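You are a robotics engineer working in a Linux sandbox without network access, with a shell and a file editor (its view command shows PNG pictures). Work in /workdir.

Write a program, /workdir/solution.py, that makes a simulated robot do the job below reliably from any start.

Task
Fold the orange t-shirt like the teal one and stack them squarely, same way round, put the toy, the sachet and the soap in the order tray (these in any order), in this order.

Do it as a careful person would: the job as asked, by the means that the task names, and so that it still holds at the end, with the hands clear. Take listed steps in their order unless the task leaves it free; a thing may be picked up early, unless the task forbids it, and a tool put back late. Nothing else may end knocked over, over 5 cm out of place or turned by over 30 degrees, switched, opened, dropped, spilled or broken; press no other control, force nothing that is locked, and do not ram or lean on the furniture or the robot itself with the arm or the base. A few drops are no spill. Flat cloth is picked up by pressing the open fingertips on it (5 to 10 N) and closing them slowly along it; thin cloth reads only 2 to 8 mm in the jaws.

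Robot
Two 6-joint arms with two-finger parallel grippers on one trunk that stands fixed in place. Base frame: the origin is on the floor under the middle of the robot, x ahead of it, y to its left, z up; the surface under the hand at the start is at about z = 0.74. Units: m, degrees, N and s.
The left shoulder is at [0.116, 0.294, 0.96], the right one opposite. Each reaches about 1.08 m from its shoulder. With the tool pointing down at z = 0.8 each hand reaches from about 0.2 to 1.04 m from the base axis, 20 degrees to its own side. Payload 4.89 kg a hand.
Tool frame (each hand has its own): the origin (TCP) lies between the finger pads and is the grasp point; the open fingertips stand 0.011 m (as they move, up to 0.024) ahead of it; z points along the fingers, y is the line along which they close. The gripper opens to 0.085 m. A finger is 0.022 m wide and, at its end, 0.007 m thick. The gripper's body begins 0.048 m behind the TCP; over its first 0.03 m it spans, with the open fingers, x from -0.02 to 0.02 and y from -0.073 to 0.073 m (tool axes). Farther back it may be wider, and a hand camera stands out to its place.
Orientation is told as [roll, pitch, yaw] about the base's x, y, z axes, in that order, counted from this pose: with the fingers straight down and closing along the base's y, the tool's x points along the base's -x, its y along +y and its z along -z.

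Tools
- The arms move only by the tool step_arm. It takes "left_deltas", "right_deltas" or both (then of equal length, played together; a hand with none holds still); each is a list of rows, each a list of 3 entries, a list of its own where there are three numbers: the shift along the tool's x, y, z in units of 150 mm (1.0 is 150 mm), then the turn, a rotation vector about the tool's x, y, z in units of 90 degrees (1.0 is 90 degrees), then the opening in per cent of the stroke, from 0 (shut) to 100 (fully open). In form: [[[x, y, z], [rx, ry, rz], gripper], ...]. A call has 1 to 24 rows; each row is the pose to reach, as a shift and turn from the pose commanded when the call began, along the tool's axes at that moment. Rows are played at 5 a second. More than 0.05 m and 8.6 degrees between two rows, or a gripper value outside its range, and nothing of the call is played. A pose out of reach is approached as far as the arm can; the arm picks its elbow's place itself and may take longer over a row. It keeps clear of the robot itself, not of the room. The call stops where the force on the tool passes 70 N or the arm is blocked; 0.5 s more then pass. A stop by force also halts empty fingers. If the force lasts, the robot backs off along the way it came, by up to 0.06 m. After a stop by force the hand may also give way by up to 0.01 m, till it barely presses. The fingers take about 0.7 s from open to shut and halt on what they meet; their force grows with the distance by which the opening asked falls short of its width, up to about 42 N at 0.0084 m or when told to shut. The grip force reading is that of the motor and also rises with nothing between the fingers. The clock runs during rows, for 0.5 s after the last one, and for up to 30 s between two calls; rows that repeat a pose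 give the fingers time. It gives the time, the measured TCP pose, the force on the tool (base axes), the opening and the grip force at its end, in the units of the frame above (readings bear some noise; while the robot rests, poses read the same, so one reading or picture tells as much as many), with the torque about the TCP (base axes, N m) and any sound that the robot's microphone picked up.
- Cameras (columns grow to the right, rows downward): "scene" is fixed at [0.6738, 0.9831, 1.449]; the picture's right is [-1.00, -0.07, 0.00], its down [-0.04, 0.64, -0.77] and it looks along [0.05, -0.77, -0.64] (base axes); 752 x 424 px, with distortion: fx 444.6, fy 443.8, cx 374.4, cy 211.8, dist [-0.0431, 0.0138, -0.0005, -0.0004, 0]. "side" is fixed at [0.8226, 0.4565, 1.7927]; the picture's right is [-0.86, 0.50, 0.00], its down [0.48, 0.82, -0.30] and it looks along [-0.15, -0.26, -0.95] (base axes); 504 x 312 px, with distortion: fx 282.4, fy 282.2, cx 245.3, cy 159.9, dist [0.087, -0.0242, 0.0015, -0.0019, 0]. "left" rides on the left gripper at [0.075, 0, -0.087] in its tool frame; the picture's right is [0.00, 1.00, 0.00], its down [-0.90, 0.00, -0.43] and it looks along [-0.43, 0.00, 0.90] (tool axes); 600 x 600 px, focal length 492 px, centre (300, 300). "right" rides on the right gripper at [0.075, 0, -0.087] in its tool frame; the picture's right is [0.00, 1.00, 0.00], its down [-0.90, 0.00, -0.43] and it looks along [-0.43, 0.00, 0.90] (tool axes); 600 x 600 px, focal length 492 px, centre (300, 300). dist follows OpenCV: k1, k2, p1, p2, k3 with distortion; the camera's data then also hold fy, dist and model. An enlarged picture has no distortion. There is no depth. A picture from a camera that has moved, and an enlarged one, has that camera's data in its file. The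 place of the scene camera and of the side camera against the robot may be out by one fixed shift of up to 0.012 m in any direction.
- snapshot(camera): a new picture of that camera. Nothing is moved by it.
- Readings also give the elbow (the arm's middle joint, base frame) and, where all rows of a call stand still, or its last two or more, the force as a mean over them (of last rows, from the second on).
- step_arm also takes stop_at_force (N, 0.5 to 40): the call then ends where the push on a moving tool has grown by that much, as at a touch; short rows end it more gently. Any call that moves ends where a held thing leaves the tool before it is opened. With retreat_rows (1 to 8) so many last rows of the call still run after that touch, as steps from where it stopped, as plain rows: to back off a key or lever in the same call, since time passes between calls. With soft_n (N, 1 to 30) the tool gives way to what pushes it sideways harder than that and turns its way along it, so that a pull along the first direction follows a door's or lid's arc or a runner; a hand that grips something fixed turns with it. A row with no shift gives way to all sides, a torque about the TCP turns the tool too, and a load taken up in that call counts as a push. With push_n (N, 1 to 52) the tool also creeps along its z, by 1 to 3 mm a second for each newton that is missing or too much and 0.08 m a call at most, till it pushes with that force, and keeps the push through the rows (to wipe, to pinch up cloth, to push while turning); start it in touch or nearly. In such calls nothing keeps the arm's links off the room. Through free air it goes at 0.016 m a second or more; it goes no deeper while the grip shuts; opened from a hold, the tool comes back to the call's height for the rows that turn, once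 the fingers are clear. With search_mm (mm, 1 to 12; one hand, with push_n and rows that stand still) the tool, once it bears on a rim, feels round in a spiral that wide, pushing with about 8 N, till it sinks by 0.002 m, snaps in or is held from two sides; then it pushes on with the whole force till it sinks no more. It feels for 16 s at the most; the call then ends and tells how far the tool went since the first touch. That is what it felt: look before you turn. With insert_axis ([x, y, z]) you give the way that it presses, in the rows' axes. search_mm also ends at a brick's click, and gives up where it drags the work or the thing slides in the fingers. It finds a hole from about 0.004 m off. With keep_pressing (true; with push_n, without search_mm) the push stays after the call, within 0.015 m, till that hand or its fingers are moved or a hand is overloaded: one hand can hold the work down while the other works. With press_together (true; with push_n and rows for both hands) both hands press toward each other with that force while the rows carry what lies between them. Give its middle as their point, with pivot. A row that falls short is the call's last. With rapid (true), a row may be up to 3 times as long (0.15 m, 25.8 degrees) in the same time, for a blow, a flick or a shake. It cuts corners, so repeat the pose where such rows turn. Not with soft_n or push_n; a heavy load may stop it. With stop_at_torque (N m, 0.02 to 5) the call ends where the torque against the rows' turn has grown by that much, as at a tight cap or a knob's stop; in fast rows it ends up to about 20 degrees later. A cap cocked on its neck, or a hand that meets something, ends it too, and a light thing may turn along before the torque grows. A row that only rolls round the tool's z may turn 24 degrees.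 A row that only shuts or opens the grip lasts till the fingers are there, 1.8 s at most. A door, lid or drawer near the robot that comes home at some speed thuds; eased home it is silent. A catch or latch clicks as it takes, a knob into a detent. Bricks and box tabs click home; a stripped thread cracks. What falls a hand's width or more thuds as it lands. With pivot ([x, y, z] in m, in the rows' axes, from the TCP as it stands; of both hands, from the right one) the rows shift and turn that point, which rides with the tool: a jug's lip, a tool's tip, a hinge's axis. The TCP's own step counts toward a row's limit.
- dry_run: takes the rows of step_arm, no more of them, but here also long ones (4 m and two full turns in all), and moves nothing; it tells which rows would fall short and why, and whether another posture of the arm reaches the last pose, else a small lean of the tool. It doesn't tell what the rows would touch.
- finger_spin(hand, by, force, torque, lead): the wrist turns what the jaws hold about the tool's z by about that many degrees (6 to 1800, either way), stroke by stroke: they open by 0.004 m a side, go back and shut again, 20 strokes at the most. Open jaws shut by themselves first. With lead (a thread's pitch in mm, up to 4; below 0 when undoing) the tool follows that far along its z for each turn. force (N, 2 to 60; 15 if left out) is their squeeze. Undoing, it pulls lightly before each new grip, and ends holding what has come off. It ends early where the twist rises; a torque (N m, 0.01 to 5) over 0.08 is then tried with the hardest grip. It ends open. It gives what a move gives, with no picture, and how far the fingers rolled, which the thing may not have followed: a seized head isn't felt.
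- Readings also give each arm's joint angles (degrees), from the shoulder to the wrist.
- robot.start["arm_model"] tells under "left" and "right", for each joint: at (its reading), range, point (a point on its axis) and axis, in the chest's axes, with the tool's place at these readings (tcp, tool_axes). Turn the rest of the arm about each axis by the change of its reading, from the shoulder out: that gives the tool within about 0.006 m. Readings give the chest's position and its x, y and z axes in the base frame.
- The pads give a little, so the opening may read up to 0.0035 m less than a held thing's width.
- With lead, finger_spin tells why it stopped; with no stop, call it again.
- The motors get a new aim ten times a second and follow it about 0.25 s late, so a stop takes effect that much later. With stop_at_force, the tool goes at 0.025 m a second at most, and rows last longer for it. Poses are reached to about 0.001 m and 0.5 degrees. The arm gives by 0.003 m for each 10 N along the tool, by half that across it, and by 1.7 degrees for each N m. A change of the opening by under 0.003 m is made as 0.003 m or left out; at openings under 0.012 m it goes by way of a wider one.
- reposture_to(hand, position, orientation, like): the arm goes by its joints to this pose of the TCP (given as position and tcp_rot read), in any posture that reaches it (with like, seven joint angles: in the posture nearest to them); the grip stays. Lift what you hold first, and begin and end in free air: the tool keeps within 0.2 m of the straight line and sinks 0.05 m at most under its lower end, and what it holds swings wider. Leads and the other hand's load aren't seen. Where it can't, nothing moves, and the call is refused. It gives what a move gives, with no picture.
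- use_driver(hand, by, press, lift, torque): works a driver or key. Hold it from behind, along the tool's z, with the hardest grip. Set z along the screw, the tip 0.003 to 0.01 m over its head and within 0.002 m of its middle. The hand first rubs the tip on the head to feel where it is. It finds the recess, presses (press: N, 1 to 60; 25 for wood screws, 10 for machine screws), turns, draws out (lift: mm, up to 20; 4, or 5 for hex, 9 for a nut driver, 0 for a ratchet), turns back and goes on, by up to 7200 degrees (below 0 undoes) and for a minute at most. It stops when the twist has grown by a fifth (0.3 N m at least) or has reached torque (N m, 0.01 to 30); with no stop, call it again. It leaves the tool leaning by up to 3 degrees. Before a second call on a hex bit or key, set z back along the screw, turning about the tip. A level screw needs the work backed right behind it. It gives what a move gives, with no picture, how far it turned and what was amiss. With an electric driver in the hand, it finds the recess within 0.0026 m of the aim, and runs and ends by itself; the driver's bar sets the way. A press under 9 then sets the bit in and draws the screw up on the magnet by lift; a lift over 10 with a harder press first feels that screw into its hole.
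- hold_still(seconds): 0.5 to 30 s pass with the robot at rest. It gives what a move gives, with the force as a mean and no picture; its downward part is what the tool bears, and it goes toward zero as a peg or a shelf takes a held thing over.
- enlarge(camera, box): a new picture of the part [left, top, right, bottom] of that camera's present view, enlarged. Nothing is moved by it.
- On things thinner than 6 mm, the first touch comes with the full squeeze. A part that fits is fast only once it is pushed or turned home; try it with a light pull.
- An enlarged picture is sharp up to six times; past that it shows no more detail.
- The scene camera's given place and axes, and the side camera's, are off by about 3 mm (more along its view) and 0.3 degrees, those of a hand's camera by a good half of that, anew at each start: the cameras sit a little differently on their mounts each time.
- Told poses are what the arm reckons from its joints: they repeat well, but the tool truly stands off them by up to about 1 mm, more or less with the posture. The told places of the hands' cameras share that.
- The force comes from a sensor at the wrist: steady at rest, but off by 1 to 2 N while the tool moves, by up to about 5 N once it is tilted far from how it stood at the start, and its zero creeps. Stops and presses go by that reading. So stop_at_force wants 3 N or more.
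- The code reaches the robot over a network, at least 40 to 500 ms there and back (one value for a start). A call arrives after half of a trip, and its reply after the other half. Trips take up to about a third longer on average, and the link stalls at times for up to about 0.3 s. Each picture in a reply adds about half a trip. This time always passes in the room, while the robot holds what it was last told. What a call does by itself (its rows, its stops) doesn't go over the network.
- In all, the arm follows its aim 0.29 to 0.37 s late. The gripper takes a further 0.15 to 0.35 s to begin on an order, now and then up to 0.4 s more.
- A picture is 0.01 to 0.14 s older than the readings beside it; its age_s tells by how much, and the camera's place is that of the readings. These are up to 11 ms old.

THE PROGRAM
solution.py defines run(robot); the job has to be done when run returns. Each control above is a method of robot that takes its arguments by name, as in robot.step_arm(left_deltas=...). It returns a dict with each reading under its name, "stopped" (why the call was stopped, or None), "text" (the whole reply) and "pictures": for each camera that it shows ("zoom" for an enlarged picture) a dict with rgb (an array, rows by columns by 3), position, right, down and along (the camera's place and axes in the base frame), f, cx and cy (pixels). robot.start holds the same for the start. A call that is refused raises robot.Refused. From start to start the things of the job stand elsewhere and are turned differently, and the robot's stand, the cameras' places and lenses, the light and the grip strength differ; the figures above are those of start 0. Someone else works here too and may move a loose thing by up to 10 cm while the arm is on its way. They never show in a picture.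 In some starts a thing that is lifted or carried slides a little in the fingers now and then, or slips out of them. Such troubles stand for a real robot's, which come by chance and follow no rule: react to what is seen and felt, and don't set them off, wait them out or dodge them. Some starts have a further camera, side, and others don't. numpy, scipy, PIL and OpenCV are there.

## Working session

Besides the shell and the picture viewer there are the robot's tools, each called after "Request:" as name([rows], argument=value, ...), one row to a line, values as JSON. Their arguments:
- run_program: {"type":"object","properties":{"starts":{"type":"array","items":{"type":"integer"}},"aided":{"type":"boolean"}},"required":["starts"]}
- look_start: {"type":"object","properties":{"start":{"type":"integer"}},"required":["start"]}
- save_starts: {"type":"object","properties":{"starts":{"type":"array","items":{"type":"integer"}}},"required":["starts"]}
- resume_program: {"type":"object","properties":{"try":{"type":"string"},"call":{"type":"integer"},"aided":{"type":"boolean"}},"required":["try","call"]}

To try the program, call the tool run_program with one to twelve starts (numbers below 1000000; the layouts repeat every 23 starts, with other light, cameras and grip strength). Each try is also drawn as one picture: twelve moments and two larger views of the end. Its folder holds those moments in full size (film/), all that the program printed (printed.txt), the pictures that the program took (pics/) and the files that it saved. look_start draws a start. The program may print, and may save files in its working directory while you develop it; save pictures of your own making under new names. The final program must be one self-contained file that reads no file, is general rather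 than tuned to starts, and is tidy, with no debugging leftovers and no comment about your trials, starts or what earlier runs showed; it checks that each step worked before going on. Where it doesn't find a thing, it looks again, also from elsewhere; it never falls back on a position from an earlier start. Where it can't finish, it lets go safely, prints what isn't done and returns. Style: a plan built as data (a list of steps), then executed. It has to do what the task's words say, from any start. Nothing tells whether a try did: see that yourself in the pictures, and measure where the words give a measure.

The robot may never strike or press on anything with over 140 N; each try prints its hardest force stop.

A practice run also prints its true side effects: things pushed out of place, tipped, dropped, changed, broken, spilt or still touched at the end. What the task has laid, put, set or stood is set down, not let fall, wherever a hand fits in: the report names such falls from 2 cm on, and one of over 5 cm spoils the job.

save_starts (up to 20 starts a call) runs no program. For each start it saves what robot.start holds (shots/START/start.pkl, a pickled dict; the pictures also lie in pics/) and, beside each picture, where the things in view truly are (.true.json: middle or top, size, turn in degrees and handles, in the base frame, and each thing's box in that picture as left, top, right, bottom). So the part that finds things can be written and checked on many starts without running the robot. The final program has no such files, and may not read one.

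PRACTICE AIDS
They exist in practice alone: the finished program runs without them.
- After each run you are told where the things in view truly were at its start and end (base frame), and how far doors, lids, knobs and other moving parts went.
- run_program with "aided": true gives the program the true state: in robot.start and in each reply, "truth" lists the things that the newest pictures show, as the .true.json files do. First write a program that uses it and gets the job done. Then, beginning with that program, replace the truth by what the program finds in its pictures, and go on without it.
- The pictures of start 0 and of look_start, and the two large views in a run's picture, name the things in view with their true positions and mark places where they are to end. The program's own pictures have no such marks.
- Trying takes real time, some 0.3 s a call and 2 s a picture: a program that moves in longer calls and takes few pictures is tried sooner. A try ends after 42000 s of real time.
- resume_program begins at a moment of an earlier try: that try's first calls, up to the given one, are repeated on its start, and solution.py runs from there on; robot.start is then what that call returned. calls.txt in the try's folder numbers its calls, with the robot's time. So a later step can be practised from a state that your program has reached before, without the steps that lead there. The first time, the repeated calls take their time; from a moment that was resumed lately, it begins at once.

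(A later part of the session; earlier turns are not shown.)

```bash
cd /workdir; cat src/b_cloth.py src/c_hands.py
```

```text
# ---------------------------------------------------------------- cloth in pictures

class Tip:
    """A pointed corner of the cloth's outline."""

    def __init__(self, point, out, angle, quality, index):
        self.point, self.out, self.angle, self.quality, self.index = point, out, angle, quality, index


class Cloth:
    """The shirt as one picture shows it, drawn on a level raster."""

    STEP = 0.002

    def __init__(self, picture, grid, z):
        self.grid = grid
        self.rgb, self.seen = grid.view(picture, z)
        share, _ = grid.view(picture, z, coloured(picture["rgb"], "orange").astype(np.float32))
        self.plain = largest(morph(share > 0.5, cv2.MORPH_OPEN, 0.002 / grid.cell))
        self.mask = ndimage.binary_fill_holes(morph(self.plain, cv2.MORPH_CLOSE, 0.002 / grid.cell))
        self.area = self.mask.sum() * grid.cell ** 2
        self.rim = self.even_rim() if self.area > 2e-4 else None

    def even_rim(self):
        """The outline, counter-clockwise and evenly spaced."""
        rim = ndimage.gaussian_filter1d(outline(self.grid, self.mask), 1.5, axis=0, mode="wrap")
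        if cv2.contourArea(rim.astype(np.float32), oriented=True) < 0:
            rim = rim[::-1]
        rim = np.vstack([rim, rim[:1]])
        run = np.concatenate([[0], np.cumsum(np.linalg.norm(np.diff(rim, axis=0), axis=1))])
        return np.stack([np.interp(np.arange(0, run[-1], self.STEP), run, c) for c in rim.T], 1)

    def creases(self):
        """How steeply the shading changes, per centimetre, inside the cloth."""
        inside = morph(self.plain, cv2.MORPH_ERODE, 0.003 / self.grid.cell).astype(np.float32)
        sigma = 0.003 / self.grid.cell
        shade = np.log(self.rgb[..., 0].astype(np.float32) + 8)
        shade = cv2.GaussianBlur(shade * inside, (0, 0), sigma) / (cv2.GaussianBlur(inside, (0, 0), sigma) + 1e-6)
        return np.hypot(*np.gradient(shade)) * 0.01 / self.grid.cell, inside > 0

    def tips(self, arm=10):
        """Corners of the outline; crisp corners of smooth cloth get the best quality."""
        rim, count = self.rim, len(self.rim)
        ahead, behind = np.roll(rim, -arm, 0) - rim, np.roll(rim, arm, 0) - rim
        angle = np.degrees(np.arctan2(ahead[:, 0] * behind[:, 1] - ahead[:, 1] * behind[:, 0],
                                      np.sum(ahead * behind, 1))) % 360
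        steep, inside = self.creases()
        found = []
        for i in np.flatnonzero((angle == ndimage.minimum_filter1d(angle, 2 * arm + 1, mode="wrap")) & (angle < 135)):
            sides = [rim[(i + s * np.arange(2, arm + 1)) % count] for s in (1, -1)]
            ways = [unit(side[-1] - side[0]) for side in sides]
            opening = math.degrees(math.acos(np.clip(ways[0] @ ways[1], -1, 1)))
            out = -unit(unit(ahead[i]) + unit(behind[i]))
            close = rim[(i + np.arange(-3, 4)) % count]
            point = close[np.argmax(close @ out)]
            near = inside & (np.linalg.norm(self.grid.xy - (point - 0.01 * out), axis=2) < 0.022)
            rough = np.sqrt(np.mean(steep[near] ** 2)) if near.any() else 1.0
            quality = np.clip((135 - opening) / 40, 0, 1) * np.clip(1.25 - 4 * rough, 0.15, 1)
            found.append(Tip(point, out, opening, quality, i))
        return found

    def print_area(self):
        """Area of the picture on the shirt's front that shows."""
        holes = morph(self.mask & ~self.plain, cv2.MORPH_OPEN, 0.002 / self.grid.cell)
        return holes.sum() * self.grid.cell ** 2

    def overhang(self, a, b):
        """How far the cloth reaches past the line through two points, on its lesser side."""
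        beyond = (self.rim - a) @ across(unit(b - a))
        return max(0.0, min(beyond.max(), -beyond.min()))

    def follow(self, tip, sense, length):
        """The outline from a tip on, in one sense, for a length."""
        return self.rim[(tip.index + sense * np.arange(int(length / self.STEP) + 1)) % len(self.rim)]

    def between(self, a, b):
        """Sense and length of the shorter way along the outline from one tip to another."""
        steps = (b.index - a.index + len(self.rim) // 2) % len(self.rim) - len(self.rim) // 2
        return (1 if steps > 0 else -1), abs(steps) * self.STEP

    def profile(self, tip, sense, length):
        """Run along, and depth inside, the chord of a stretch of the outline."""
        path = self.follow(tip, sense, length) - tip.point
        along = unit(path[-1])
        return path @ along, path @ across(along) * sense

    def is_flank(self, cuff, hem):
        """Whether the outline runs from a cuff's upper corner along cuff and side seam to the hem's corner."""
        span = np.linalg.norm(hem.point - cuff.point)
        sense, length = self.between(cuff, hem)
        if not 0.30 < span < 0.41 or length > 1.4 * span or self.overhang(cuff.point, hem.point) > 0.03:
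            return False
        run, depth = self.profile(cuff, sense, length)
        sleeve, armpit, body = (run > 0.03) & (run < 0.075), (run > 0.06) & (run < 0.17), run > span - 0.08
        notch = depth[armpit].max()
        return (max(depth[sleeve].min() + 0.02, depth[body].max() + 0.012, depth.max() - 0.004, 0.035) < notch < 0.12
                and depth[run > 0.17].min() > -0.012)

    def is_shoulders(self, cuff, collar):
        """Whether the outline runs from a cuff's upper corner over shoulder and neck to the far collar point."""
        span = np.linalg.norm(collar.point - cuff.point)
        sense, length = self.between(cuff, collar)
        if not 0.26 < span < 0.37 or not 0.30 < length < 0.43:
            return False
        run, depth = self.profile(cuff, sense, 0.18)
        if run[-1] < 0.165 or depth.max() > 0.007:
            return False
        _, bulge = self.profile(cuff, sense, length)
        _, armpit = self.profile(cuff, -sense, 0.24)
        _, neck = self.profile(collar, -sense, 0.115)
        return bulge.min() < -0.02 and armpit[10:85].max() > 0.018 and neck.max() > 0.0075

    def neck(self, toward):
        """The middle between the collar points at the end that faces a direction, or None."""
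        hull = cv2.convexHull(self.rim.astype(np.float32), returnPoints=False)[:, 0]
        hull = np.sort(hull)
        for i, j in zip(hull, np.roll(hull, -1)):
            chord = self.rim[j] - self.rim[i]
            notch = (self.rim[np.arange(i, i + (j - i) % len(self.rim)) % len(self.rim)] - self.rim[i]) @ across(unit(chord))
            if 0.07 < np.linalg.norm(chord) < 0.145 and -across(unit(chord)) @ toward > 0.9 and 0.006 < notch.max() < 0.04:
                return (self.rim[i] + self.rim[j]) / 2
        return None

    def side(self, origin, along, out, start, end):
        """The straight line that best follows one side: a point of it, its direction, and how far the side strays."""
        run, reach = (self.rim - origin) @ along, (self.rim - origin) @ out
        marks = np.arange(start, end, 0.005)
        found = np.array([(t, reach[np.abs(run - t) < 0.004].max()) for t in marks if np.any(np.abs(run - t) < 0.004)])
        if len(found) < max(3, len(marks) // 2):
            raise Trouble("a side of the shirt is not where it should be")
        line = optimize.least_squares(lambda p: p[0] + p[1] * found[:, 0] - found[:, 1],
                                      [np.median(found[:, 1]), 0.0], loss="soft_l1", f_scale=0.002)
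        return origin + line.x[0] * out, unit(along + line.x[1] * out), np.abs(line.fun).max()

    def farthest(self, direction):
        return self.rim[np.argmax(self.rim @ direction)]

    def middle(self):
        return (self.rim.min(0) + self.rim.max(0)) / 2


# ---------------------------------------------------------------- two hands on the cloth

HOVER = 0.07
CLEARANCE = 0.025
GRIP_DEPTH = 0.024


class Pinch:
    """Where and how one hand takes the cloth: so far in from a point of its rim, with the jaws so far open.

    At a corner the jaws close across it; at an edge they close from the outside inward.
    """

    def __init__(self, point, out, inset, opening, edge=False, height=0.0015):
        self.point, self.out, self.inset, self.opening, self.edge, self.height = point, out, inset, opening, edge, height
        self.yaw, self.axes = None, None

    def spot(self):
        return self.point - self.inset * self.out

    def pose(self, rise=0.0):
        return tcp_over(at(self.spot(), TABLE + self.height), self.axes, self.opening) + rise * UP, self.axes, self.opening

    def options(self, hand, turn):
        """(cost, yaw, axes) of the ways to take the cloth here if the hand is then to turn by so many degrees."""
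        tips = at(self.spot(), TABLE)
        ahead = outward(hand, tips)
        options = []
        for skew in (0, 15, -15, 30, -30, 45, -45, 60, -60):
            for flip in (0, 180):
                yaw = ahead + wrap(bearing(self.out) + 90 * self.edge + flip + skew - ahead)
                sense = 1.0 if abs(yaw - ahead) < 90 else -1.0
                for lean in np.arange(0.0, 41.0, 5.0):
                    axes = tool(yaw, sense * lean)
                    if all(reaches(hand, tips - GRIP_DEPTH * axes[:, 2] + rise * UP, axes) for rise in (0.0, HOVER)):
                        twist = max(abs(yaw - ahead), abs(yaw + turn - ahead))
                        options.append(((skew / 30) ** 2 + (lean / 20) ** 2 + (twist / 150) ** 4, yaw, axes))
        return sorted(options, key=lambda option: option[0])[:40]


def plan_pinches(pinches, turns=None):
    """Gives both pinches tool axes that the arms reach without meeting; returns whether there are any."""
    options = {h: pinches[h].options(h, turns[h] if turns else 0.0) for h in HANDS}
    for pair in sorted(itertools.product(options["left"], options["right"]), key=lambda p: p[0][0] + p[1][0]):
        for h, option in zip(HANDS, pair):
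            _, pinches[h].yaw, pinches[h].axes = option
        if gap_between(pinches["left"].pose(), pinches["right"].pose()) > CLEARANCE:
            return True
    return False


def heading_of(places):
    """Bearing from the right hand's place to the left hand's."""
    return 90 + wrap(bearing(places["left"] - places["right"]) - 90)


def spots_of(pinches):
    return {h: pinches[h].spot() for h in HANDS}


def holding(tips, yaws, least=0.0):
    """Waypoints that bring both hands' fingertips to these places, leaning as far as reach and clearance ask."""
    options, leans = {}, sorted(np.arange(-40.0, 76.0, 4.0), key=lambda lean: abs(lean - least - 1))
    for h in HANDS:
        ahead = outward(h, tips[h])
        poses = [(tips[h] - GRIP_DEPTH * axes[:, 2], axes, 0.0) for axes in
                 (tool(ahead + np.clip(yaws[h] - ahead, -145, 145), lean, ahead) for lean in leans)]
        options[h] = [pose for pose in poses if reaches(h, *pose[:2])] or poses[-8:]
    order = sorted(itertools.product(*(range(len(options[h])) for h in HANDS)), key=lambda p: p[0] ** 2 + p[1] ** 2)
    pairs = [(options["left"][i], options["right"][j]) for i, j in order]
    pair = next((pair for pair in pairs if gap_between(*pair) > CLEARANCE), pairs[0])
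    return dict(zip(HANDS, pair))


def bar(centre, height, heading, span):
    """Fingertip places at the two ends of a level line."""
    return {h: at(centre + SIDE[h] * span / 2 * way(heading), TABLE + height) for h in HANDS}


class Hold:
    """Both hands with the cloth in them; they turn with the line between them."""

    def __init__(self, arms, pinches, turns=None):
        self.arms, self.pinches = arms, pinches
        self.spots = spots_of(pinches)
        self.centre, self.heading = sum(self.spots.values()) / 2, heading_of(self.spots)
        self.span = np.linalg.norm(self.spots["left"] - self.spots["right"])
        self.twist = {h: pinches[h].yaw + (turns[h] - 90 if turns else -self.heading) for h in HANDS}

    def carry(self, *stations, least=0.0, **options):
        """Moves the fingertips through the stations and checks that both still hold the cloth."""
        poses = [holding(tips, {h: heading_of(tips) + self.twist[h] for h in HANDS}, least) for tips in stations]
        why = self.arms.move({h: [pose[h] for pose in poses] for h in HANDS}, **options)
        if why and "stop_at_force" not in options:
            raise Trouble("the hands were stopped (%s)" % why)
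        if holders(self.arms) != list(HANDS):
            raise Trouble("the shirt slipped out of a hand")

    def lift_to(self, tips):
        """Lifts the cloth and swings the line between the hands round till the fingertips are at these places."""
        goal = sum(tips.values()) / 2
        start = vec(*self.centre, 0.08, self.heading, self.span)
        end = vec(*goal[:2], goal[2] - TABLE, heading_of(tips), np.linalg.norm(tips["left"] - tips["right"]))
        lines = [start + part * (end - start) for part in (0.0, 0.25, 0.5, 0.75, 1.0)]
        self.carry(*(bar(line[:2], *line[2:]) for line in lines), swing=14)

    def let_go(self):
        arms = self.arms
        arms.move({h: [(None, None, max(45.0, self.pinches[h].opening))] for h in HANDS})
        arms.move({h: [(arms.position[h] + 0.04 * UP - 0.04 * arms.axes[h][:, 2],)] for h in HANDS})


def holders(arms):
    """The hands that are shut on cloth."""
    return [h for h in HANDS if arms.opening[h] < 1 and arms.width[h] > 0.001]


def take(arms, pinches, turns=None, refine=True):
    """Looks at both places once more from close by, then pinches the cloth there."""
    hover = {h: pinches[h].pose(HOVER) for h in HANDS}
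    if arms.hurry({h: [(hover[h][0] - 0.06 * hover[h][1][:, 2], *hover[h][1:]), hover[h]] for h in HANDS}):
        raise Trouble("the hands did not get to the shirt")
    for h, pinch in pinches.items():
        cloth = Cloth(arms.picture(h), Grid(pinch.point - 0.06, pinch.point + 0.06, 0.0005), TABLE + 0.003)
        if cloth.rim is None or np.linalg.norm(cloth.rim - pinch.point, axis=1).min() > 0.02:
            raise Trouble("the shirt is not where it was seen")
        tips = [t.point for t in cloth.tips() if np.linalg.norm(t.point - pinch.point) < 0.018 and t.out @ pinch.out > 0.6]
        if refine and tips:
            pinch.point = min(tips, key=lambda point: np.linalg.norm(point - pinch.point))
    arms.move({h: [pinches[h].pose(0.035), pinches[h].pose(0.008), pinches[h].pose(), (None, None, 0.0)] for h in HANDS})
    if holders(arms) != list(HANDS):
        raise Trouble("the fingers did not catch the cloth")
    return Hold(arms, pinches, turns)
```

```bash
cd /workdir; cat src/b_boxes.py src/d_eyes.py src/e_open.py
```

```text
# ---------------------------------------------------------------- solid things in pictures

PILE_TOP = TABLE + 0.04

# Length and width of a thing, and the heights over the table between which its colour shows.
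SHAPES = {
    "teal": (0.235, 0.210, 0.027, 0.035),
    "tray": (0.150, 0.150, 0.003, 0.035),
    "toy": (0.068, 0.031, 0.008, 0.014),
    "sachet": (0.060, 0.042, 0.004, 0.014),
    "soap": (0.062, 0.038, 0.002, 0.021),
}


class Box:
    """The rectangle round a footprint."""

    def __init__(self, points):
        centre, size, angle = cv2.minAreaRect(np.asarray(points, np.float32))
        self.centre, self.length, self.width = vec(*centre), max(size), min(size)
        self.yaw = wrap(angle if size[0] >= size[1] else angle + 90, 180)

    def corners(self):
        along, aside = way(self.yaw) * self.length / 2, across(way(self.yaw)) * self.width / 2
        return self.centre + np.array([along + aside, along - aside, -along - aside, -along + aside])

    def misfit(self, name):
        length, width = SHAPES[name][:2]
        return max(abs(self.length / length - 1), abs(self.width / width - 1))


def cast(picture, pixels, z):
    """Where the rays through these pixels of a hand camera meet the plane at height z."""
    x, y = (pixels[:, 0] - picture["cx"]) / picture["f"], (pixels[:, 1] - picture["cy"]) / picture["f"]
    rays = picture["along"] + x[:, None] * picture["right"] + y[:, None] * picture["down"]
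    reach = (z - picture["position"][2]) / np.minimum(rays[:, 2], -0.05)
    return (picture["position"] + reach[:, None] * rays)[:, :2].astype(np.float32)


def find_box(picture, name, tolerance, base=TABLE):
    """The patch of a thing's colour whose footprint comes closest to its size, or None."""
    gap = 0.007 * picture["f"] / (picture["position"][2] - base)
    mask = morph(morph(coloured(picture["rgb"], name), cv2.MORPH_OPEN, 1), cv2.MORPH_CLOSE, gap)
    boxes = []
    for contour in cv2.findContours(mask.astype(np.uint8), cv2.RETR_EXTERNAL, cv2.CHAIN_APPROX_SIMPLE)[0]:
        if cv2.contourArea(contour) > 60:
            pixels = cv2.convexHull(contour)[:, 0] + 0.5
            low, high = (cv2.convexHull(1000 * cast(picture, pixels, base + z)) for z in SHAPES[name][2:])
            area, footprint = cv2.intersectConvexConvex(low, high)
            if area > 0:
                boxes.append(Box(footprint[:, 0] / 1000))
    best = min(boxes, key=lambda box: box.misfit(name), default=None)
    return best if best and best.misfit(name) < tolerance else None


def collar_marks(picture, box, heading):
    """How strongly the seams of a collar show at that end of the teal shirt."""
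    grid = Grid(box.centre - 0.15, box.centre + 0.15, 0.001)
    rgb, _ = grid.view(picture, PILE_TOP)
    shade = np.log(rgb.max(2).astype(np.float32) + 8)
    lines = cv2.GaussianBlur(shade, (0, 0), 5) - cv2.GaussianBlur(shade, (0, 0), 1.5)
    run, aside = (grid.xy - box.centre) @ way(heading), (grid.xy - box.centre) @ across(way(heading))
    patch = morph(coloured(rgb, "teal"), cv2.MORPH_ERODE, 12) & (run > 0.04) & (run < 0.088) & (np.abs(aside) < 0.055)
    return np.sqrt(np.mean(lines[patch] ** 2)) if patch.any() else 0.0


# ---------------------------------------------------------------- looking for things

CAMERA_PLACE = vec(0.075, 0.0, -0.087)
CAMERA_ALONG = unit(vec(-0.43, 0.0, 0.90))
CAMERA_SLANT = 25.5
LOOKOUTS = [(0.75, 0.33), (0.55, 0.40), (0.95, 0.30), (0.75, 0.60), (0.75, 0.05), (0.40, 0.15), (0.95, -0.10)]


def viewing(hand, target, distance, yaw=None):
    """A pose from which the hand's camera sees a point from as steeply above as the arm allows."""
    for slant in np.arange(0.0, 61.0, 5.0):
        axes = tool(outward(hand, target) if yaw is None else yaw, slant - CAMERA_SLANT)
        position = target - axes @ (distance * CAMERA_ALONG + CAMERA_PLACE)
        if reaches(hand, position, axes):
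            break
    return position, axes, 100.0


def clear_of_table(arms, hand, height=0.13):
    """A first waypoint straight up, for a hand that stands low."""
    position = arms.position[hand]
    return [(at(position, TABLE + height),)] if position[2] < TABLE + height - 0.02 else []


def look_at(arms, xy, distance):
    """A picture of a place on the table, taken by the left hand."""
    arms.hurry({"left": clear_of_table(arms, "left") + [viewing("left", at(xy, TABLE), distance)]})
    return arms.picture("left")


def search(arms, name, hint=None):
    """Finds a thing roughly: where it was last seen, or else from one lookout after another."""
    for xy in ([] if hint is None else [hint]) + LOOKOUTS:
        box = find_box(look_at(arms, xy, 0.55), name, 0.45)
        if box:
            return box
    raise Trouble("the %s is nowhere to be seen" % name)


def measure(arms, name, distance, hint=None):
    """Finds a thing and looks at it squarely from close by; returns its footprint and that picture."""
    for _ in range(4):
        hint = search(arms, name).centre if hint is None else hint
        picture = look_at(arms, hint, distance)
        box = find_box(picture, name, 0.45)
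        if box and box.misfit(name) < 0.2 and np.linalg.norm(box.centre - hint) < 0.1 * distance:
            return box, picture
        hint = (box or search(arms, name, hint)).centre
    raise Trouble("the %s cannot be made out clearly" % name)


# ---------------------------------------------------------------- opening the shirt

# The shirt's pattern: how far its points lie from the middle line, and how far from the hem.
LENGTH = 0.45
HEM_HALF, CUFF_HALF = 0.173, 0.264
CUFF_RUN, SHOULDER_RUN = 0.345, 0.428
FOLD_HALF = 0.1075
WORK = Grid((0.15, -0.85), (1.3, 0.35), 0.001)


class Frame:
    """Axes on the table: the run goes along the shirt toward its collar, the reach across it away from the robot."""

    def __init__(self, origin, along, out):
        self.origin, self.along, self.out = origin, along, out

    def place(self, run, reach):
        return self.origin + run * self.along + reach * self.out

    def read(self, points):
        return (points - self.origin) @ self.along, (points - self.origin) @ self.out


def look_at_shirt(job, height=0.003):
    """The whole shirt as the right hand sees it from high up."""
    arms, aim = job.arms, vec(min(job.near + 0.05, 0.62), job.left - 0.28)
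    others = [aim + vec(0.0, -0.3), aim + vec(-0.12, 0.15)]
    for _ in range(4):
        position = at(aim, TABLE + 0.59)
        arms.hurry({"right": clear_of_table(arms, "right") + [(position, tool(), 100)],
                    "left": clear_of_table(arms, "left") + [(vec(job.near + 0.03, job.left + 0.18, 1.08), tool(), 100)]})
        cloth = Cloth(arms.picture("right"), WORK, TABLE + height)
        if cloth.area < 0.008:
            aim = others.pop(0) if others else aim
        elif cloth.area > 0.05 and abs(cloth.middle()[1] - aim[1]) > 0.09 and -0.6 < cloth.middle()[1] < 0.0:
            aim = vec(aim[0], cloth.middle()[1])
        else:
            break
    if cloth.area < 0.008:
        raise Trouble("the orange shirt is nowhere to be seen")
    log("LOOK area", cloth.area, "print", cloth.print_area() * 1e4)
    return cloth


def look_at_heap(job, cloth):
    """A closer look, for a shirt that lies in a heap."""
    tips = at(cloth.middle() - vec(0.02, 0.0), TABLE + 0.29)
    axes = next((axes for axes in (tool(0.0, lean, outward("right", tips)) for lean in np.arange(0.0, 40.0, 2.5))
                 if reaches("right", tips, axes)), None)
    if axes is None:
        return cloth
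    job.arms.hurry({"right": [(tips + 0.02 * UP, axes, 100)], "left": [(vec(0.55, 0.42, 1.08),)]})
    closer = Cloth(job.arms.picture("right"), WORK, TABLE + 0.003)
    return closer if closer.area > 0.6 * cloth.area else cloth


def lay_down_anyhow(job):
    """Lowers whatever the hands hold to the table and lets go."""
    arms = job.arms
    hands = holders(arms)
    if len(hands) == 1:
        free = OTHER[hands[0]]
        arms.hurry({free: [(arms.position[free] + 0.05 * UP, None, 100),
                           (vec(job.near + 0.05, -0.18 + 0.47 * SIDE[free], 1.1), tool())]})
    if hands:
        span = np.linalg.norm(arms.position["left"] - arms.position["right"]) if len(hands) == 2 else 0.0
        yaws = {h: bearing(-arms.axes[h][:2, 0]) for h in HANDS}
        route = {h: [(arms.position[h] + 0.05 * UP,)] for h in hands}
        for x, height in ((job.near + 0.03, 0.42), (min(job.near + 0.38, 0.93), 0.02)):
            tips = bar(vec(x, job.left - 0.28), height, 90, span)
            tips.update({h: at(vec(0.5, 0.7 * SIDE[h]), 1.1) for h in HANDS if h not in hands})
            for h, pose in holding(tips, yaws).items():
                if h in hands:
                    route[h].append(pose)
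        arms.move(route, swing=14)
    arms.move({h: [(None, None, max(60.0, arms.opening[h]))] for h in HANDS})
    arms.move({h: [(arms.position[h] + 0.05 * UP,)] for h in HANDS})
    job.released = []


def just_released(job, *tips):
    return sum(any(np.linalg.norm(tip.point - place) < 0.06 for place in job.released) for tip in tips)


def keeps_face(cloth, left, right):
    """Whether the same face stays up when the cloth is dragged away from the robot by these two points."""
    return (cloth.grid.xy[cloth.mask].mean(0) - right) @ across(left - right) > 0


def front_is_up(cloth):
    """The picture on the front shows unless the cloth lies doubled over it."""
    return cloth.print_area() > 0.5e-4 or cloth.area < 0.125


def flank_holds(job, cloth, tips):
    """Cuff and hem corner of one side, dealt out to the hands so that the shirt comes to lie on its front."""
    flanks = [(a, b) for a, b in itertools.permutations(tips, 2) if cloth.area > FLANK_AREA
              and min(a.quality, b.quality) > 0.15 and just_released(job, a, b) < 2 and cloth.is_flank(a, b)]
    for cuff, hem in sorted(flanks, key=lambda pair: -pair[0].quality - pair[1].quality):
        hand = "left" if keeps_face(cloth, cuff.point, hem.point) != front_is_up(cloth) else "right"
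        yield "flank", {hand: cuff, OTHER[hand]: hem}, hand


def shoulder_holds(job, cloth, tips):
    """A cuff and the far collar point, dealt out so that the same face stays up."""
    pairs = [(a, b) for a, b in itertools.permutations(tips, 2) if just_released(job, a, b) < 2 and cloth.is_shoulders(a, b)]
    for cuff, collar in sorted(pairs, key=lambda pair: -pair[0].quality - pair[1].quality):
        for keep in (True, False):
            hand = "left" if keeps_face(cloth, cuff.point, collar.point) == keep else "right"
            yield "shoulders", {hand: cuff, OTHER[hand]: collar}, hand


def corner_holds(job, cloth, tips):
    """Any two corners: the crisper, the farther apart and the more on one side of the cloth, the better."""
    def merit(pair):
        a, b = pair
        return (sum(min(t.quality, 0.45) / 0.45 for t in pair) + 5 * min(np.linalg.norm(a.point - b.point), 0.3)
                - 40 * cloth.area * cloth.overhang(a.point, b.point) - (0.0, 0.1, 1.0)[just_released(job, a, b)]
                - abs(wrap(bearing(a.point - b.point) - 90)) / 600 - (a.point[0] + b.point[0]) / 4)

    pairs = [(a, b) for a, b in itertools.permutations(tips, 2) if np.linalg.norm(a.point - b.point) > 0.14]
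    for left, right in sorted(pairs, key=merit, reverse=True):
        yield "corners", {"left": left, "right": right}, None


def choose_hold(job, cloth):
    """The most useful pair of corners that both hands can take."""
    tips = [tip for tip in cloth.tips() if tip.point[0] > job.edge]
    log("tips", [(np.round(t.point, 3).tolist(), round(t.angle), round(float(t.quality), 2)) for t in tips])
    for kind, corners, cuff in itertools.chain(*(holds(job, cloth, tips) for holds in (flank_holds, shoulder_holds, corner_holds))):
        pinches = {h: Pinch(corners[h].point, corners[h].out, 0.015, 40.0) for h in HANDS}
        heading = heading_of(spots_of(pinches))
        if abs(heading - 90) > 120:
            continue
        turns = {h: 90 - heading if kind == "flank" else wrap(90 * SIDE[h] - bearing(pinches[h].out)) for h in HANDS}
        if plan_pinches(pinches, turns):
            log("HOLD", kind, cuff, [p.point.round(3).tolist() for p in pinches.values()], [round(p.yaw) for p in pinches.values()])
            return kind, pinches, turns, cuff
    raise Trouble("no two corners of the shirt can be reached")


def spread(job, hold, kind):
    """Lifts the shirt, draws it taut between the hands and lays it out away from the robot."""
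    depth = 0.45 if kind == "shoulders" else 0.42
    y = job.left - (0.25 if kind == "shoulders" else 0.30)
    end = vec(min(job.near + depth + 0.01, 0.97), y)
    start = vec(max(end[0] - depth - 0.05, job.edge), y)
    hold.lift_to(bar(start, depth, 90, max(hold.span - 0.02, 0.2)))
    hold.carry(bar(start, depth, 90, 0.6), stop_at_force=3.5)
    span = np.linalg.norm(np.subtract(*(job.arms.position[h] + GRIP_DEPTH * job.arms.axes[h][:, 2] for h in HANDS))) - 0.015
    log("taut", span)
    hold.carry(bar(start + vec(0.01, 0.0), depth - 0.02, 90, span), bar((start + end) / 2, depth / 2, 90, span), bar(end, 0.011, 90, span))
    hold.let_go()
    job.released = [tips[:2] for tips in bar(end, 0.0, 90, span).values()]


def drape(job, hold, cuff):
    """Lays the shirt out by one side and brings that side back over it, which makes the first fold."""
    hem, sense = OTHER[cuff], SIDE[cuff]
    out = way(-5 - 5 * sense)
    frame = Frame(vec(0.0, 0.0), sense * across(out), out)
    corners = [frame.place(*point) for point in ((0, 0), (LENGTH, -0.16), (0, -FOLD_HALF - HEM_HALF), (CUFF_RUN, -FOLD_HALF - CUFF_HALF))]
    frame.origin = vec(job.near - min(c[0] for c in corners), job.left - max(c[1] for c in corners))
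    run = {hem: 0.006, cuff: CUFF_RUN}
    flap = {hem: HEM_HALF - FOLD_HALF - 0.011, cuff: CUFF_HALF - FOLD_HALF - 0.015}
    flat = {h: frame.place(run[h], flap[h]) for h in HANDS}
    drag = -across(unit(flat["left"] - flat["right"]))

    def dragged(back, height):
        return {h: at(flat[h] - back * drag, TABLE + height) for h in HANDS}

    def folded(part, height):
        return {h: at(frame.place(run[h], -part * flap[h]), TABLE + 0.014 + height * flap[h]) for h in HANDS}

    hold.lift_to(dragged(0.53, 0.50))
    job.arms.picture("scene")
    hold.carry(dragged(0.30, 0.33), dragged(0.075, 0.16))
    job.arms.picture("scene")
    hold.carry(folded(0.0, 0.85), folded(0.55, 0.55), folded(0.9, 0.18), folded(1.0, 0.0), step=0.035)
    hold.let_go()
    job.released = [tips[:2] for tips in folded(1.0, 0.0).values()]
    job.frame = frame


def open_shirt(job):
    """Takes the shirt by ever better corners till it lies on its front with its far side folded in."""
    cloth = look_at_shirt(job)
    for _ in range(ROUNDS):
        kind, pinches, turns, cuff = choose_hold(job, look_at_heap(job, cloth) if cloth.area < 0.055 else cloth)
        job.frame = None
        try:
            hold = take(job.arms, pinches, turns)
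            if kind == "flank":
                drape(job, hold, cuff)
            else:
                spread(job, hold, kind)
        except Trouble as trouble:
            log("TROUBLE", trouble)
            lay_down_anyhow(job)
        cloth = job.cloth = look_at_shirt(job)
        if job.frame and lies_ready(job, cloth):
            return
    raise Trouble("the shirt does not come to lie flat")
```

```bash
cd /workdir; cat src/f_fold.py src/g_things.py
```

```text
# ---------------------------------------------------------------- folding and stacking

def along_far_fold(cloth, frame):
    """The frame set on the far fold and the hem as they lie, and how far that fold strays from a straight line."""
    run, _ = frame.read(cloth.rim)
    origin, along, stray = cloth.side(frame.origin, frame.along, frame.out, run.min() + 0.05, run.max() - 0.07)
    frame = Frame(origin, along, across(along) * np.sign(across(along) @ frame.out))
    run, reach = frame.read(cloth.rim)
    frame.origin = frame.place(np.median(run[(run < run.min() + 0.06) & (reach < -0.04) & (reach > -0.18)]), 0.0)
    return frame, stray


def lies_ready(job, cloth):
    """Whether the shirt lies on its front, straight, with the far side folded in as far as it should be."""
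    try:
        frame, stray = along_far_fold(cloth, job.frame)
    except Trouble:
        return False
    neck = cloth.neck(frame.along)
    cuff = frame.read(cloth.farthest(-frame.out))
    hem = frame.read(cloth.farthest(-frame.out - frame.along))
    log("READY stray", stray, "neck", None if neck is None else np.array(frame.read(neck)), "cuff", np.array(cuff), "hem", np.array(hem),
        "moved", np.array(job.frame.read(frame.origin)), "turn", wrap(bearing(frame.along) - bearing(job.frame.along)))
    if neck is None or cloth.print_area() > 2e-4:
        return False
    length, middle = frame.read(neck)
    job.frame, job.middle, job.length = frame, -middle, length
    return (stray < 0.03 and abs(length - LENGTH) < 0.04 and abs(-middle - FOLD_HALF) < 0.035
            and abs(middle - cuff[1] - CUFF_HALF) < 0.04)


def fold_over(hold, goals, rests, radii):
    """Carries both pinches in arches to their goals and lets them go there."""
    stations = [{h: at(hold.spots[h] + part * (goals[h] - hold.spots[h]),
                       TABLE + 0.004 + part * rests[h] + 0.85 * radii[h] * math.sin(math.pi * part)) for h in HANDS}
                for part in (0.04, 0.15, 0.32, 0.5, 0.68, 0.85, 1.0)]
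    hold.carry(*stations, step=0.04)
    hold.let_go()


def deal(pinches):
    """Gives two pinches to the hands in a way that they can take them."""
    a, b = pinches
    for left, right in sorted(((a, b), (b, a)), key=lambda pair: (pair[1].point - pair[0].point) @ way(105)):
        if plan_pinches({"left": left, "right": right}):
            return {"left": left, "right": right}
    raise Trouble("the corners of the shirt cannot be reached")


def corner_pinch(cloth, direction, inset, opening):
    """A pinch at the corner that stands out most in a direction."""
    point = cloth.farthest(direction)
    tip = min(cloth.tips(), key=lambda t: np.linalg.norm(t.point - point))
    if np.linalg.norm(tip.point - point) < 0.015:
        return Pinch(tip.point, tip.out, inset, opening)
    return Pinch(point, unit(direction), inset, opening)


def fold_near_side(job):
    """Folds the near sleeve and side in, so that the shirt is as wide as the teal one."""
    cloth, frame = job.cloth, job.frame
    line = -np.clip(2 * job.middle, 0.205, 0.222) - 0.002
    pinches = deal([corner_pinch(cloth, way_out, 0.015, 40.0) for way_out in (-frame.out + 0.2 * frame.along, -frame.out - frame.along)])
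    hold = take(job.arms, pinches)
    places = {h: frame.read(hold.spots[h]) for h in HANDS}
    fold_over(hold, {h: frame.place(run, 2 * line - reach) for h, (run, reach) in places.items()},
              {h: 0.018 if run > LENGTH / 2 else 0.009 for h, (run, _) in places.items()},
              {h: line - reach for h, (_, reach) in places.items()})
    job.cloth = cloth = look_at_shirt(job, 0.008)
    job.frame, stray = along_far_fold(cloth, frame)
    origin, along, near_stray = cloth.side(job.frame.origin, job.frame.along, -job.frame.out, 0.03, LENGTH - 0.06)
    widths = [-job.frame.read(origin + run * along)[1] for run in (0.0, SHOULDER_RUN)]
    log("STRIP want", -line, "widths", np.array(widths), "stray", stray, near_stray, "length", job.frame.read(cloth.rim)[0].max())
    job.widths = widths


def end_pinches(cloth, frame, end, edge, inset, opening, height=0.0015):
    """Pinches at the two corners of one end of a strip."""
    if not edge:
        pinches = []
        for side in (frame.out, -frame.out):
            pinches.append(Pinch(cloth.farthest(end + side), unit(end + side), inset, opening))
        return pinches
    _, reach = frame.read(cloth.rim)
    pinches = []
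    for side in (frame.out, -frame.out):
        lane = np.abs(reach - frame.read(cloth.farthest(end + side) - 0.022 * side)[1]) < 0.011
        rim = cloth.rim[lane]
        outer = rim[rim @ end > (rim @ end).max() - 0.02]
        pinches.append(Pinch(outer.mean(0), end, inset, opening, True, height))
    return pinches


def fold_in_half(job):
    """Folds one end of the strip onto the other."""
    cloth, frame = job.cloth, job.frame
    length = frame.read(cloth.rim)[0].max()
    end = -frame.along if FOLD_END == "hem" else frame.along
    size = (0.012, 45.0, 0.0025) if HALF_EDGE else (0.018, 58.0)
    hold = take(job.arms, deal(end_pinches(cloth, frame, end, HALF_EDGE, *size)), refine=False)
    line = (length - (0.022 if CARRY_END == "open" else 0.034)) / 2
    goals = {}
    for h in HANDS:
        run, reach = frame.read(hold.spots[h])
        ratio = job.widths[1] / job.widths[0]
        goals[h] = frame.place(2 * line - run, reach * (ratio if FOLD_END == "hem" else 1 / ratio))
    fold_over(hold, goals, {h: 0.014 for h in HANDS}, {h: line - 0.015 for h in HANDS})
    job.cloth = cloth = look_at_shirt(job, 0.012)
    run, reach = frame.read(cloth.rim)
    log("PACKET run", run.min(), run.max(), "reach", reach.min(), reach.max(), "line", line, "area", cloth.area)
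    job.collar = -end


def find_pile(job):
    """Measures where the teal shirt lies and which way its collar points."""
    box, picture = measure(job.arms, "teal", 0.5, job.pile.centre if job.pile else None)
    job.heading = max((box.yaw + turn for turn in (0, 90, 180, 270)),
                      key=lambda heading: collar_marks(picture, box, heading) + 0.005 * math.cos(math.radians(heading)))
    job.pile = box
    log("PILE", box.centre, job.heading)


def stack(job):
    """Takes the packet by one end and lays it on the pile, collar up."""
    cloth, frame = job.cloth, job.frame
    find_pile(job)
    job.arms.hurry({"left": [(vec(job.near + 0.03, job.left + 0.18, 1.08), tool(), 100)]})
    run, reach = frame.read(cloth.rim)
    sides = [cloth.side(frame.origin, frame.along, side, run.min() + 0.04, run.max() - 0.05) for side in (frame.out, -frame.out)]
    along = unit(sides[0][1] + sides[1][1])
    frame = Frame((sides[0][0] + sides[1][0]) / 2, along, across(along) * np.sign(across(along) @ frame.out))
    run, _ = frame.read(cloth.rim)
    centre, length = frame.place((run.min() + run.max()) / 2, 0.0), run.max() - run.min()
    sense = 1.0 if CARRY_END == "open" else -1.0
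    end, ahead = along * np.sign(along @ job.collar) * sense, way(job.heading) * sense
    turned_over = -1.0 if FOLD_END == "hem" else 1.0
    size = (0.016, 55.0, 0.003) if CARRY_EDGE else (0.021, 78.0)
    pinches = end_pinches(cloth, frame, end, CARRY_EDGE, *size)
    goals = [job.pile.centre + ((p.spot() - centre) @ end) * ahead + turned_over * ((p.spot() - centre) @ across(end)) * across(ahead) for p in pinches]
    order = sorted(range(2), key=lambda k: -goals[k][1])
    pinches, goals = ({h: both[k] for h, k in zip(HANDS, order)} for both in (pinches, goals))
    turn = heading_of(goals) - heading_of(spots_of(pinches))
    if not plan_pinches(pinches, {h: turn for h in HANDS}):
        raise Trouble("the corners of the folded shirt cannot be reached")
    log("STACK", [p.point.round(3).tolist() for p in pinches.values()], [round(p.yaw) for p in pinches.values()], "turn", turn, "length", length)
    hold = take(job.arms, pinches, refine=False)
    hang = (hold.centre - centre) @ end + length / 2
    middle, top = sum(goals.values()) / 2, PILE_TOP - TABLE
    lifted, over = hold.centre - 0.75 * hang * end, middle - (hang + 0.01) * ahead
    hold.carry(bar(hold.centre - 0.01 * end, 0.05, hold.heading, hold.span), bar(hold.centre - 0.3 * hang * end, 0.7 * hang, hold.heading, hold.span),
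               bar(lifted, hang + 0.03, hold.heading, hold.span), step=0.04)
    job.arms.picture("scene")
    hold.carry(*(bar(lifted + part * (over - lifted), hang + top + 0.035, hold.heading + part * turn, hold.span) for part in (0.15, 0.4, 0.65, 0.85, 1.0)), step=0.04)
    job.arms.picture("scene")
    hold.carry(*(bar(middle - back * ahead, top + height, hold.heading + turn, hold.span) for back, height in
                 ((hang - 0.01, hang), (0.45 * hang, 0.58 * hang), (0.12 * hang, 0.25 * hang), (0.0, 0.008))), step=0.03, least=CARRY_LEAN)
    job.arms.picture("scene")
    hold.let_go()
    job.arms.hurry({"right": [(job.arms.position["right"] + 0.06 * UP,), (vec(job.near + 0.05, -0.3, 1.1), tool(), 100)],
                    "left": [(job.arms.position["left"] + 0.06 * UP,), (job.arms.position["left"] + 0.12 * UP,)]})
    picture = look_at(job.arms, job.pile.centre, 0.5)
    cloth = Cloth(picture, Grid(job.pile.centre - 0.25, job.pile.centre + 0.25, 0.001), PILE_TOP + 0.01)
    run, reach = Frame(job.pile.centre, way(job.heading), across(way(job.heading))).read(cloth.rim)
    log("STACKED run", run.min(), run.max(), "reach", reach.min(), reach.max(), "area", cloth.area)


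# ---------------------------------------------------------------- small things into the tray

GOODS = ("soap", "sachet", "toy")
TRAY_FLOOR = 0.004
TRAY_HALF = 0.072
CARRY_HEIGHT = 0.046
GRIP_HEIGHT = 0.005


class Tray:
    """The order tray; its first axis is the one that points away from the robot."""

    def __init__(self, box, heading):
        self.centre, self.heading = box.centre, heading + wrap(box.yaw - heading, 90)
        self.axes = np.array([way(self.heading), across(way(self.heading))])

    def inside(self, points):
        return (np.asarray(points) - self.centre) @ self.axes.T

    def outside(self, place):
        return self.centre + np.asarray(place) @ self.axes

    def holds(self, box):
        return box is not None and np.abs(self.inside(box.corners())).max() < TRAY_HALF + 0.008

    def free_place(self, name, wish, others):
        """The place nearest to the wish with room for a thing and for the fingers at its sides."""
        grid = Grid((-0.1, -0.1), (0.1, 0.1), 0.001)
        free = (np.abs(grid.xy).max(2) < TRAY_HALF).astype(np.uint8)
        for box in others:
            cv2.fillConvexPoly(free, grid.index(self.inside(box.corners()))[:, ::-1].round().astype(np.int32), 0)
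        room = ndimage.distance_transform_edt(free) * grid.cell
        length, width = SHAPES[name][:2]
        run, aside = np.abs(np.mgrid[-40:41, -40:41]) * grid.cell
        shape = (run <= length / 2) & (aside <= width / 2) | (run <= 0.02) & (aside <= width / 2 + 0.008)
        room = cv2.erode(room.astype(np.float32), shape.astype(np.uint8))
        score = np.minimum(room, 0.006) - 0.03 * np.linalg.norm(grid.xy - wish, axis=2)
        return grid.place(np.unravel_index(np.argmax(score), grid.shape))


def lean_for(xy, yaw, least=0.0):
    """The least lean with which the left hand reaches down to a place, and how far behind it the fingers grip."""
    for lean in np.arange(least, 46.0, 2.5):
        behind = 0.017 * np.clip((lean - 10) / 15, 0, 1)
        axes, tips = tool(yaw, lean), at(xy - behind * way(yaw), TABLE + 0.01)
        if all(reaches("left", tips - 0.022 * axes[:, 2] + rise * UP, axes) for rise in (0.0, CARRY_HEIGHT)):
            break
    return lean, behind


def survey_tray(job):
    """Looks into the tray; returns the footprints of the goods that lie in it."""
    box, picture = measure(job.arms, "tray", 0.30, job.seen.get("tray"))
    job.tray = Tray(box, job.tray.heading if job.tray else outward("left", box.centre))
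    job.seen["tray"] = box.centre
    boxes = {name: find_box(picture, name, 0.5, TABLE + TRAY_FLOOR) for name in GOODS}
    return {name: box for name, box in boxes.items() if job.tray.holds(box)}


def hover_over(job, name, lean, behind):
    """Brings the open hand over a thing, following it if it has moved; returns its middle, its heading and tool axes."""
    arms, box = job.arms, search(job.arms, name, job.seen["tray"] - vec(0.15, 0.0))
    for _ in range(5):
        ahead = outward("left", box.centre)
        yaw = ahead + wrap(box.yaw - ahead, 180)
        axes = tool(yaw, lean_for(box.centre, yaw, lean)[0])
        spot = box.centre - behind * way(yaw)
        arms.hurry({"left": [(tcp_over(at(spot, TABLE + 0.085), axes, 100), axes, 100)]})
        seen = find_box(arms.picture("left"), name, 0.3)
        if seen and np.linalg.norm(seen.centre - box.centre) < 0.012 and abs(wrap(seen.yaw - yaw, 180)) < 8:
            yaw += wrap(seen.yaw - yaw, 180)
            return seen.centre, yaw, tool(yaw, lean_for(box.centre, yaw, lean)[0])
        box = seen or search(arms, name, box.centre)
    raise Trouble("the %s does not stay in view" % name)


def grips(arms, name):
    return arms.width["left"] > SHAPES[name][1] - 0.009 and arms.reply["left_grasp_force"] > 6


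def pick_up(job, name, lean, behind):
    """Grips a thing no harder than needed and lifts it; returns where its near bottom edge is in tool axes."""
    arms, (length, width) = job.arms, SHAPES[name][:2]
    centre, yaw, axes = hover_over(job, name, lean, behind)
    low = tcp_over(at(centre - behind * way(yaw), TABLE + GRIP_HEIGHT), axes, 100 * width / STROKE)
    arms.move({"left": [(low + 0.03 * UP, axes, 100 * (width + 0.013) / STROKE, 4), (None, None, None, 2)]})
    if arms.move({"left": [(low,)]}, stop_at_force=6):
        raise Trouble("the fingers met something beside the %s" % name)
    for squeeze in (0.003, 0.0065):
        arms.move({"left": [(None, None, 100 * (width - squeeze) / STROKE)]})
        if grips(arms, name):
            break
    job.way_back = [(low + CARRY_HEIGHT * UP, axes), (low + 0.001 * UP, axes)]
    arms.move({"left": [(low + CARRY_HEIGHT * UP, None, None, 3)]})
    if not grips(arms, name):
        raise Trouble("the %s did not come up" % name)
    return axes.T @ (at(centre - length / 2 * way(yaw), TABLE) - low)


def release(arms):
    arms.move({"left": [(None, None, 100 * (arms.width["left"] + 0.007) / STROKE)]})
    arms.move({"left": [(arms.position["left"] - 0.05 * arms.axes["left"][:, 2],)]})


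def set_down(job, name, place, lean, heel):
    """Carries the held thing low over the rim and lowers it to the tray's floor; if it meets something, puts it back."""
    arms, tray = job.arms, job.tray
    axes = tool(tray.heading, lean)
    low = at(tray.outside(place - vec(SHAPES[name][0] / 2, 0.0)), TABLE + TRAY_FLOOR + 0.001) - axes @ heel
    high = low + (CARRY_HEIGHT - TRAY_FLOOR) * UP
    arms.move({"left": [(high, axes)]}, step=0.03)
    if not grips(arms, name):
        raise Trouble("the %s slipped out of the fingers" % name)
    arms.move({"left": [(low,)]}, stop_at_force=4)
    if arms.position["left"][2] > low[2] + 0.012:
        arms.move({"left": [(high,), job.way_back[0]]}, step=0.03)
        arms.move({"left": job.way_back[1:]}, stop_at_force=4)
        release(arms)
        raise Trouble("the %s met something on its way into the tray" % name)
    release(arms)


def put_in_tray(job, name, wish):
    inside = survey_tray(job)
    if name not in inside:
        place = job.tray.free_place(name, vec(*wish), inside.values())
        lean, behind = lean_for(job.tray.outside(place), job.tray.heading)
        log("PLACE", name, place, lean, behind, job.tray.centre, job.tray.heading, list(inside))
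        set_down(job, name, place, lean, pick_up(job, name, min(lean, 10.0), behind))
        if name not in survey_tray(job):
            raise Trouble("the %s is not in the tray" % name)
```

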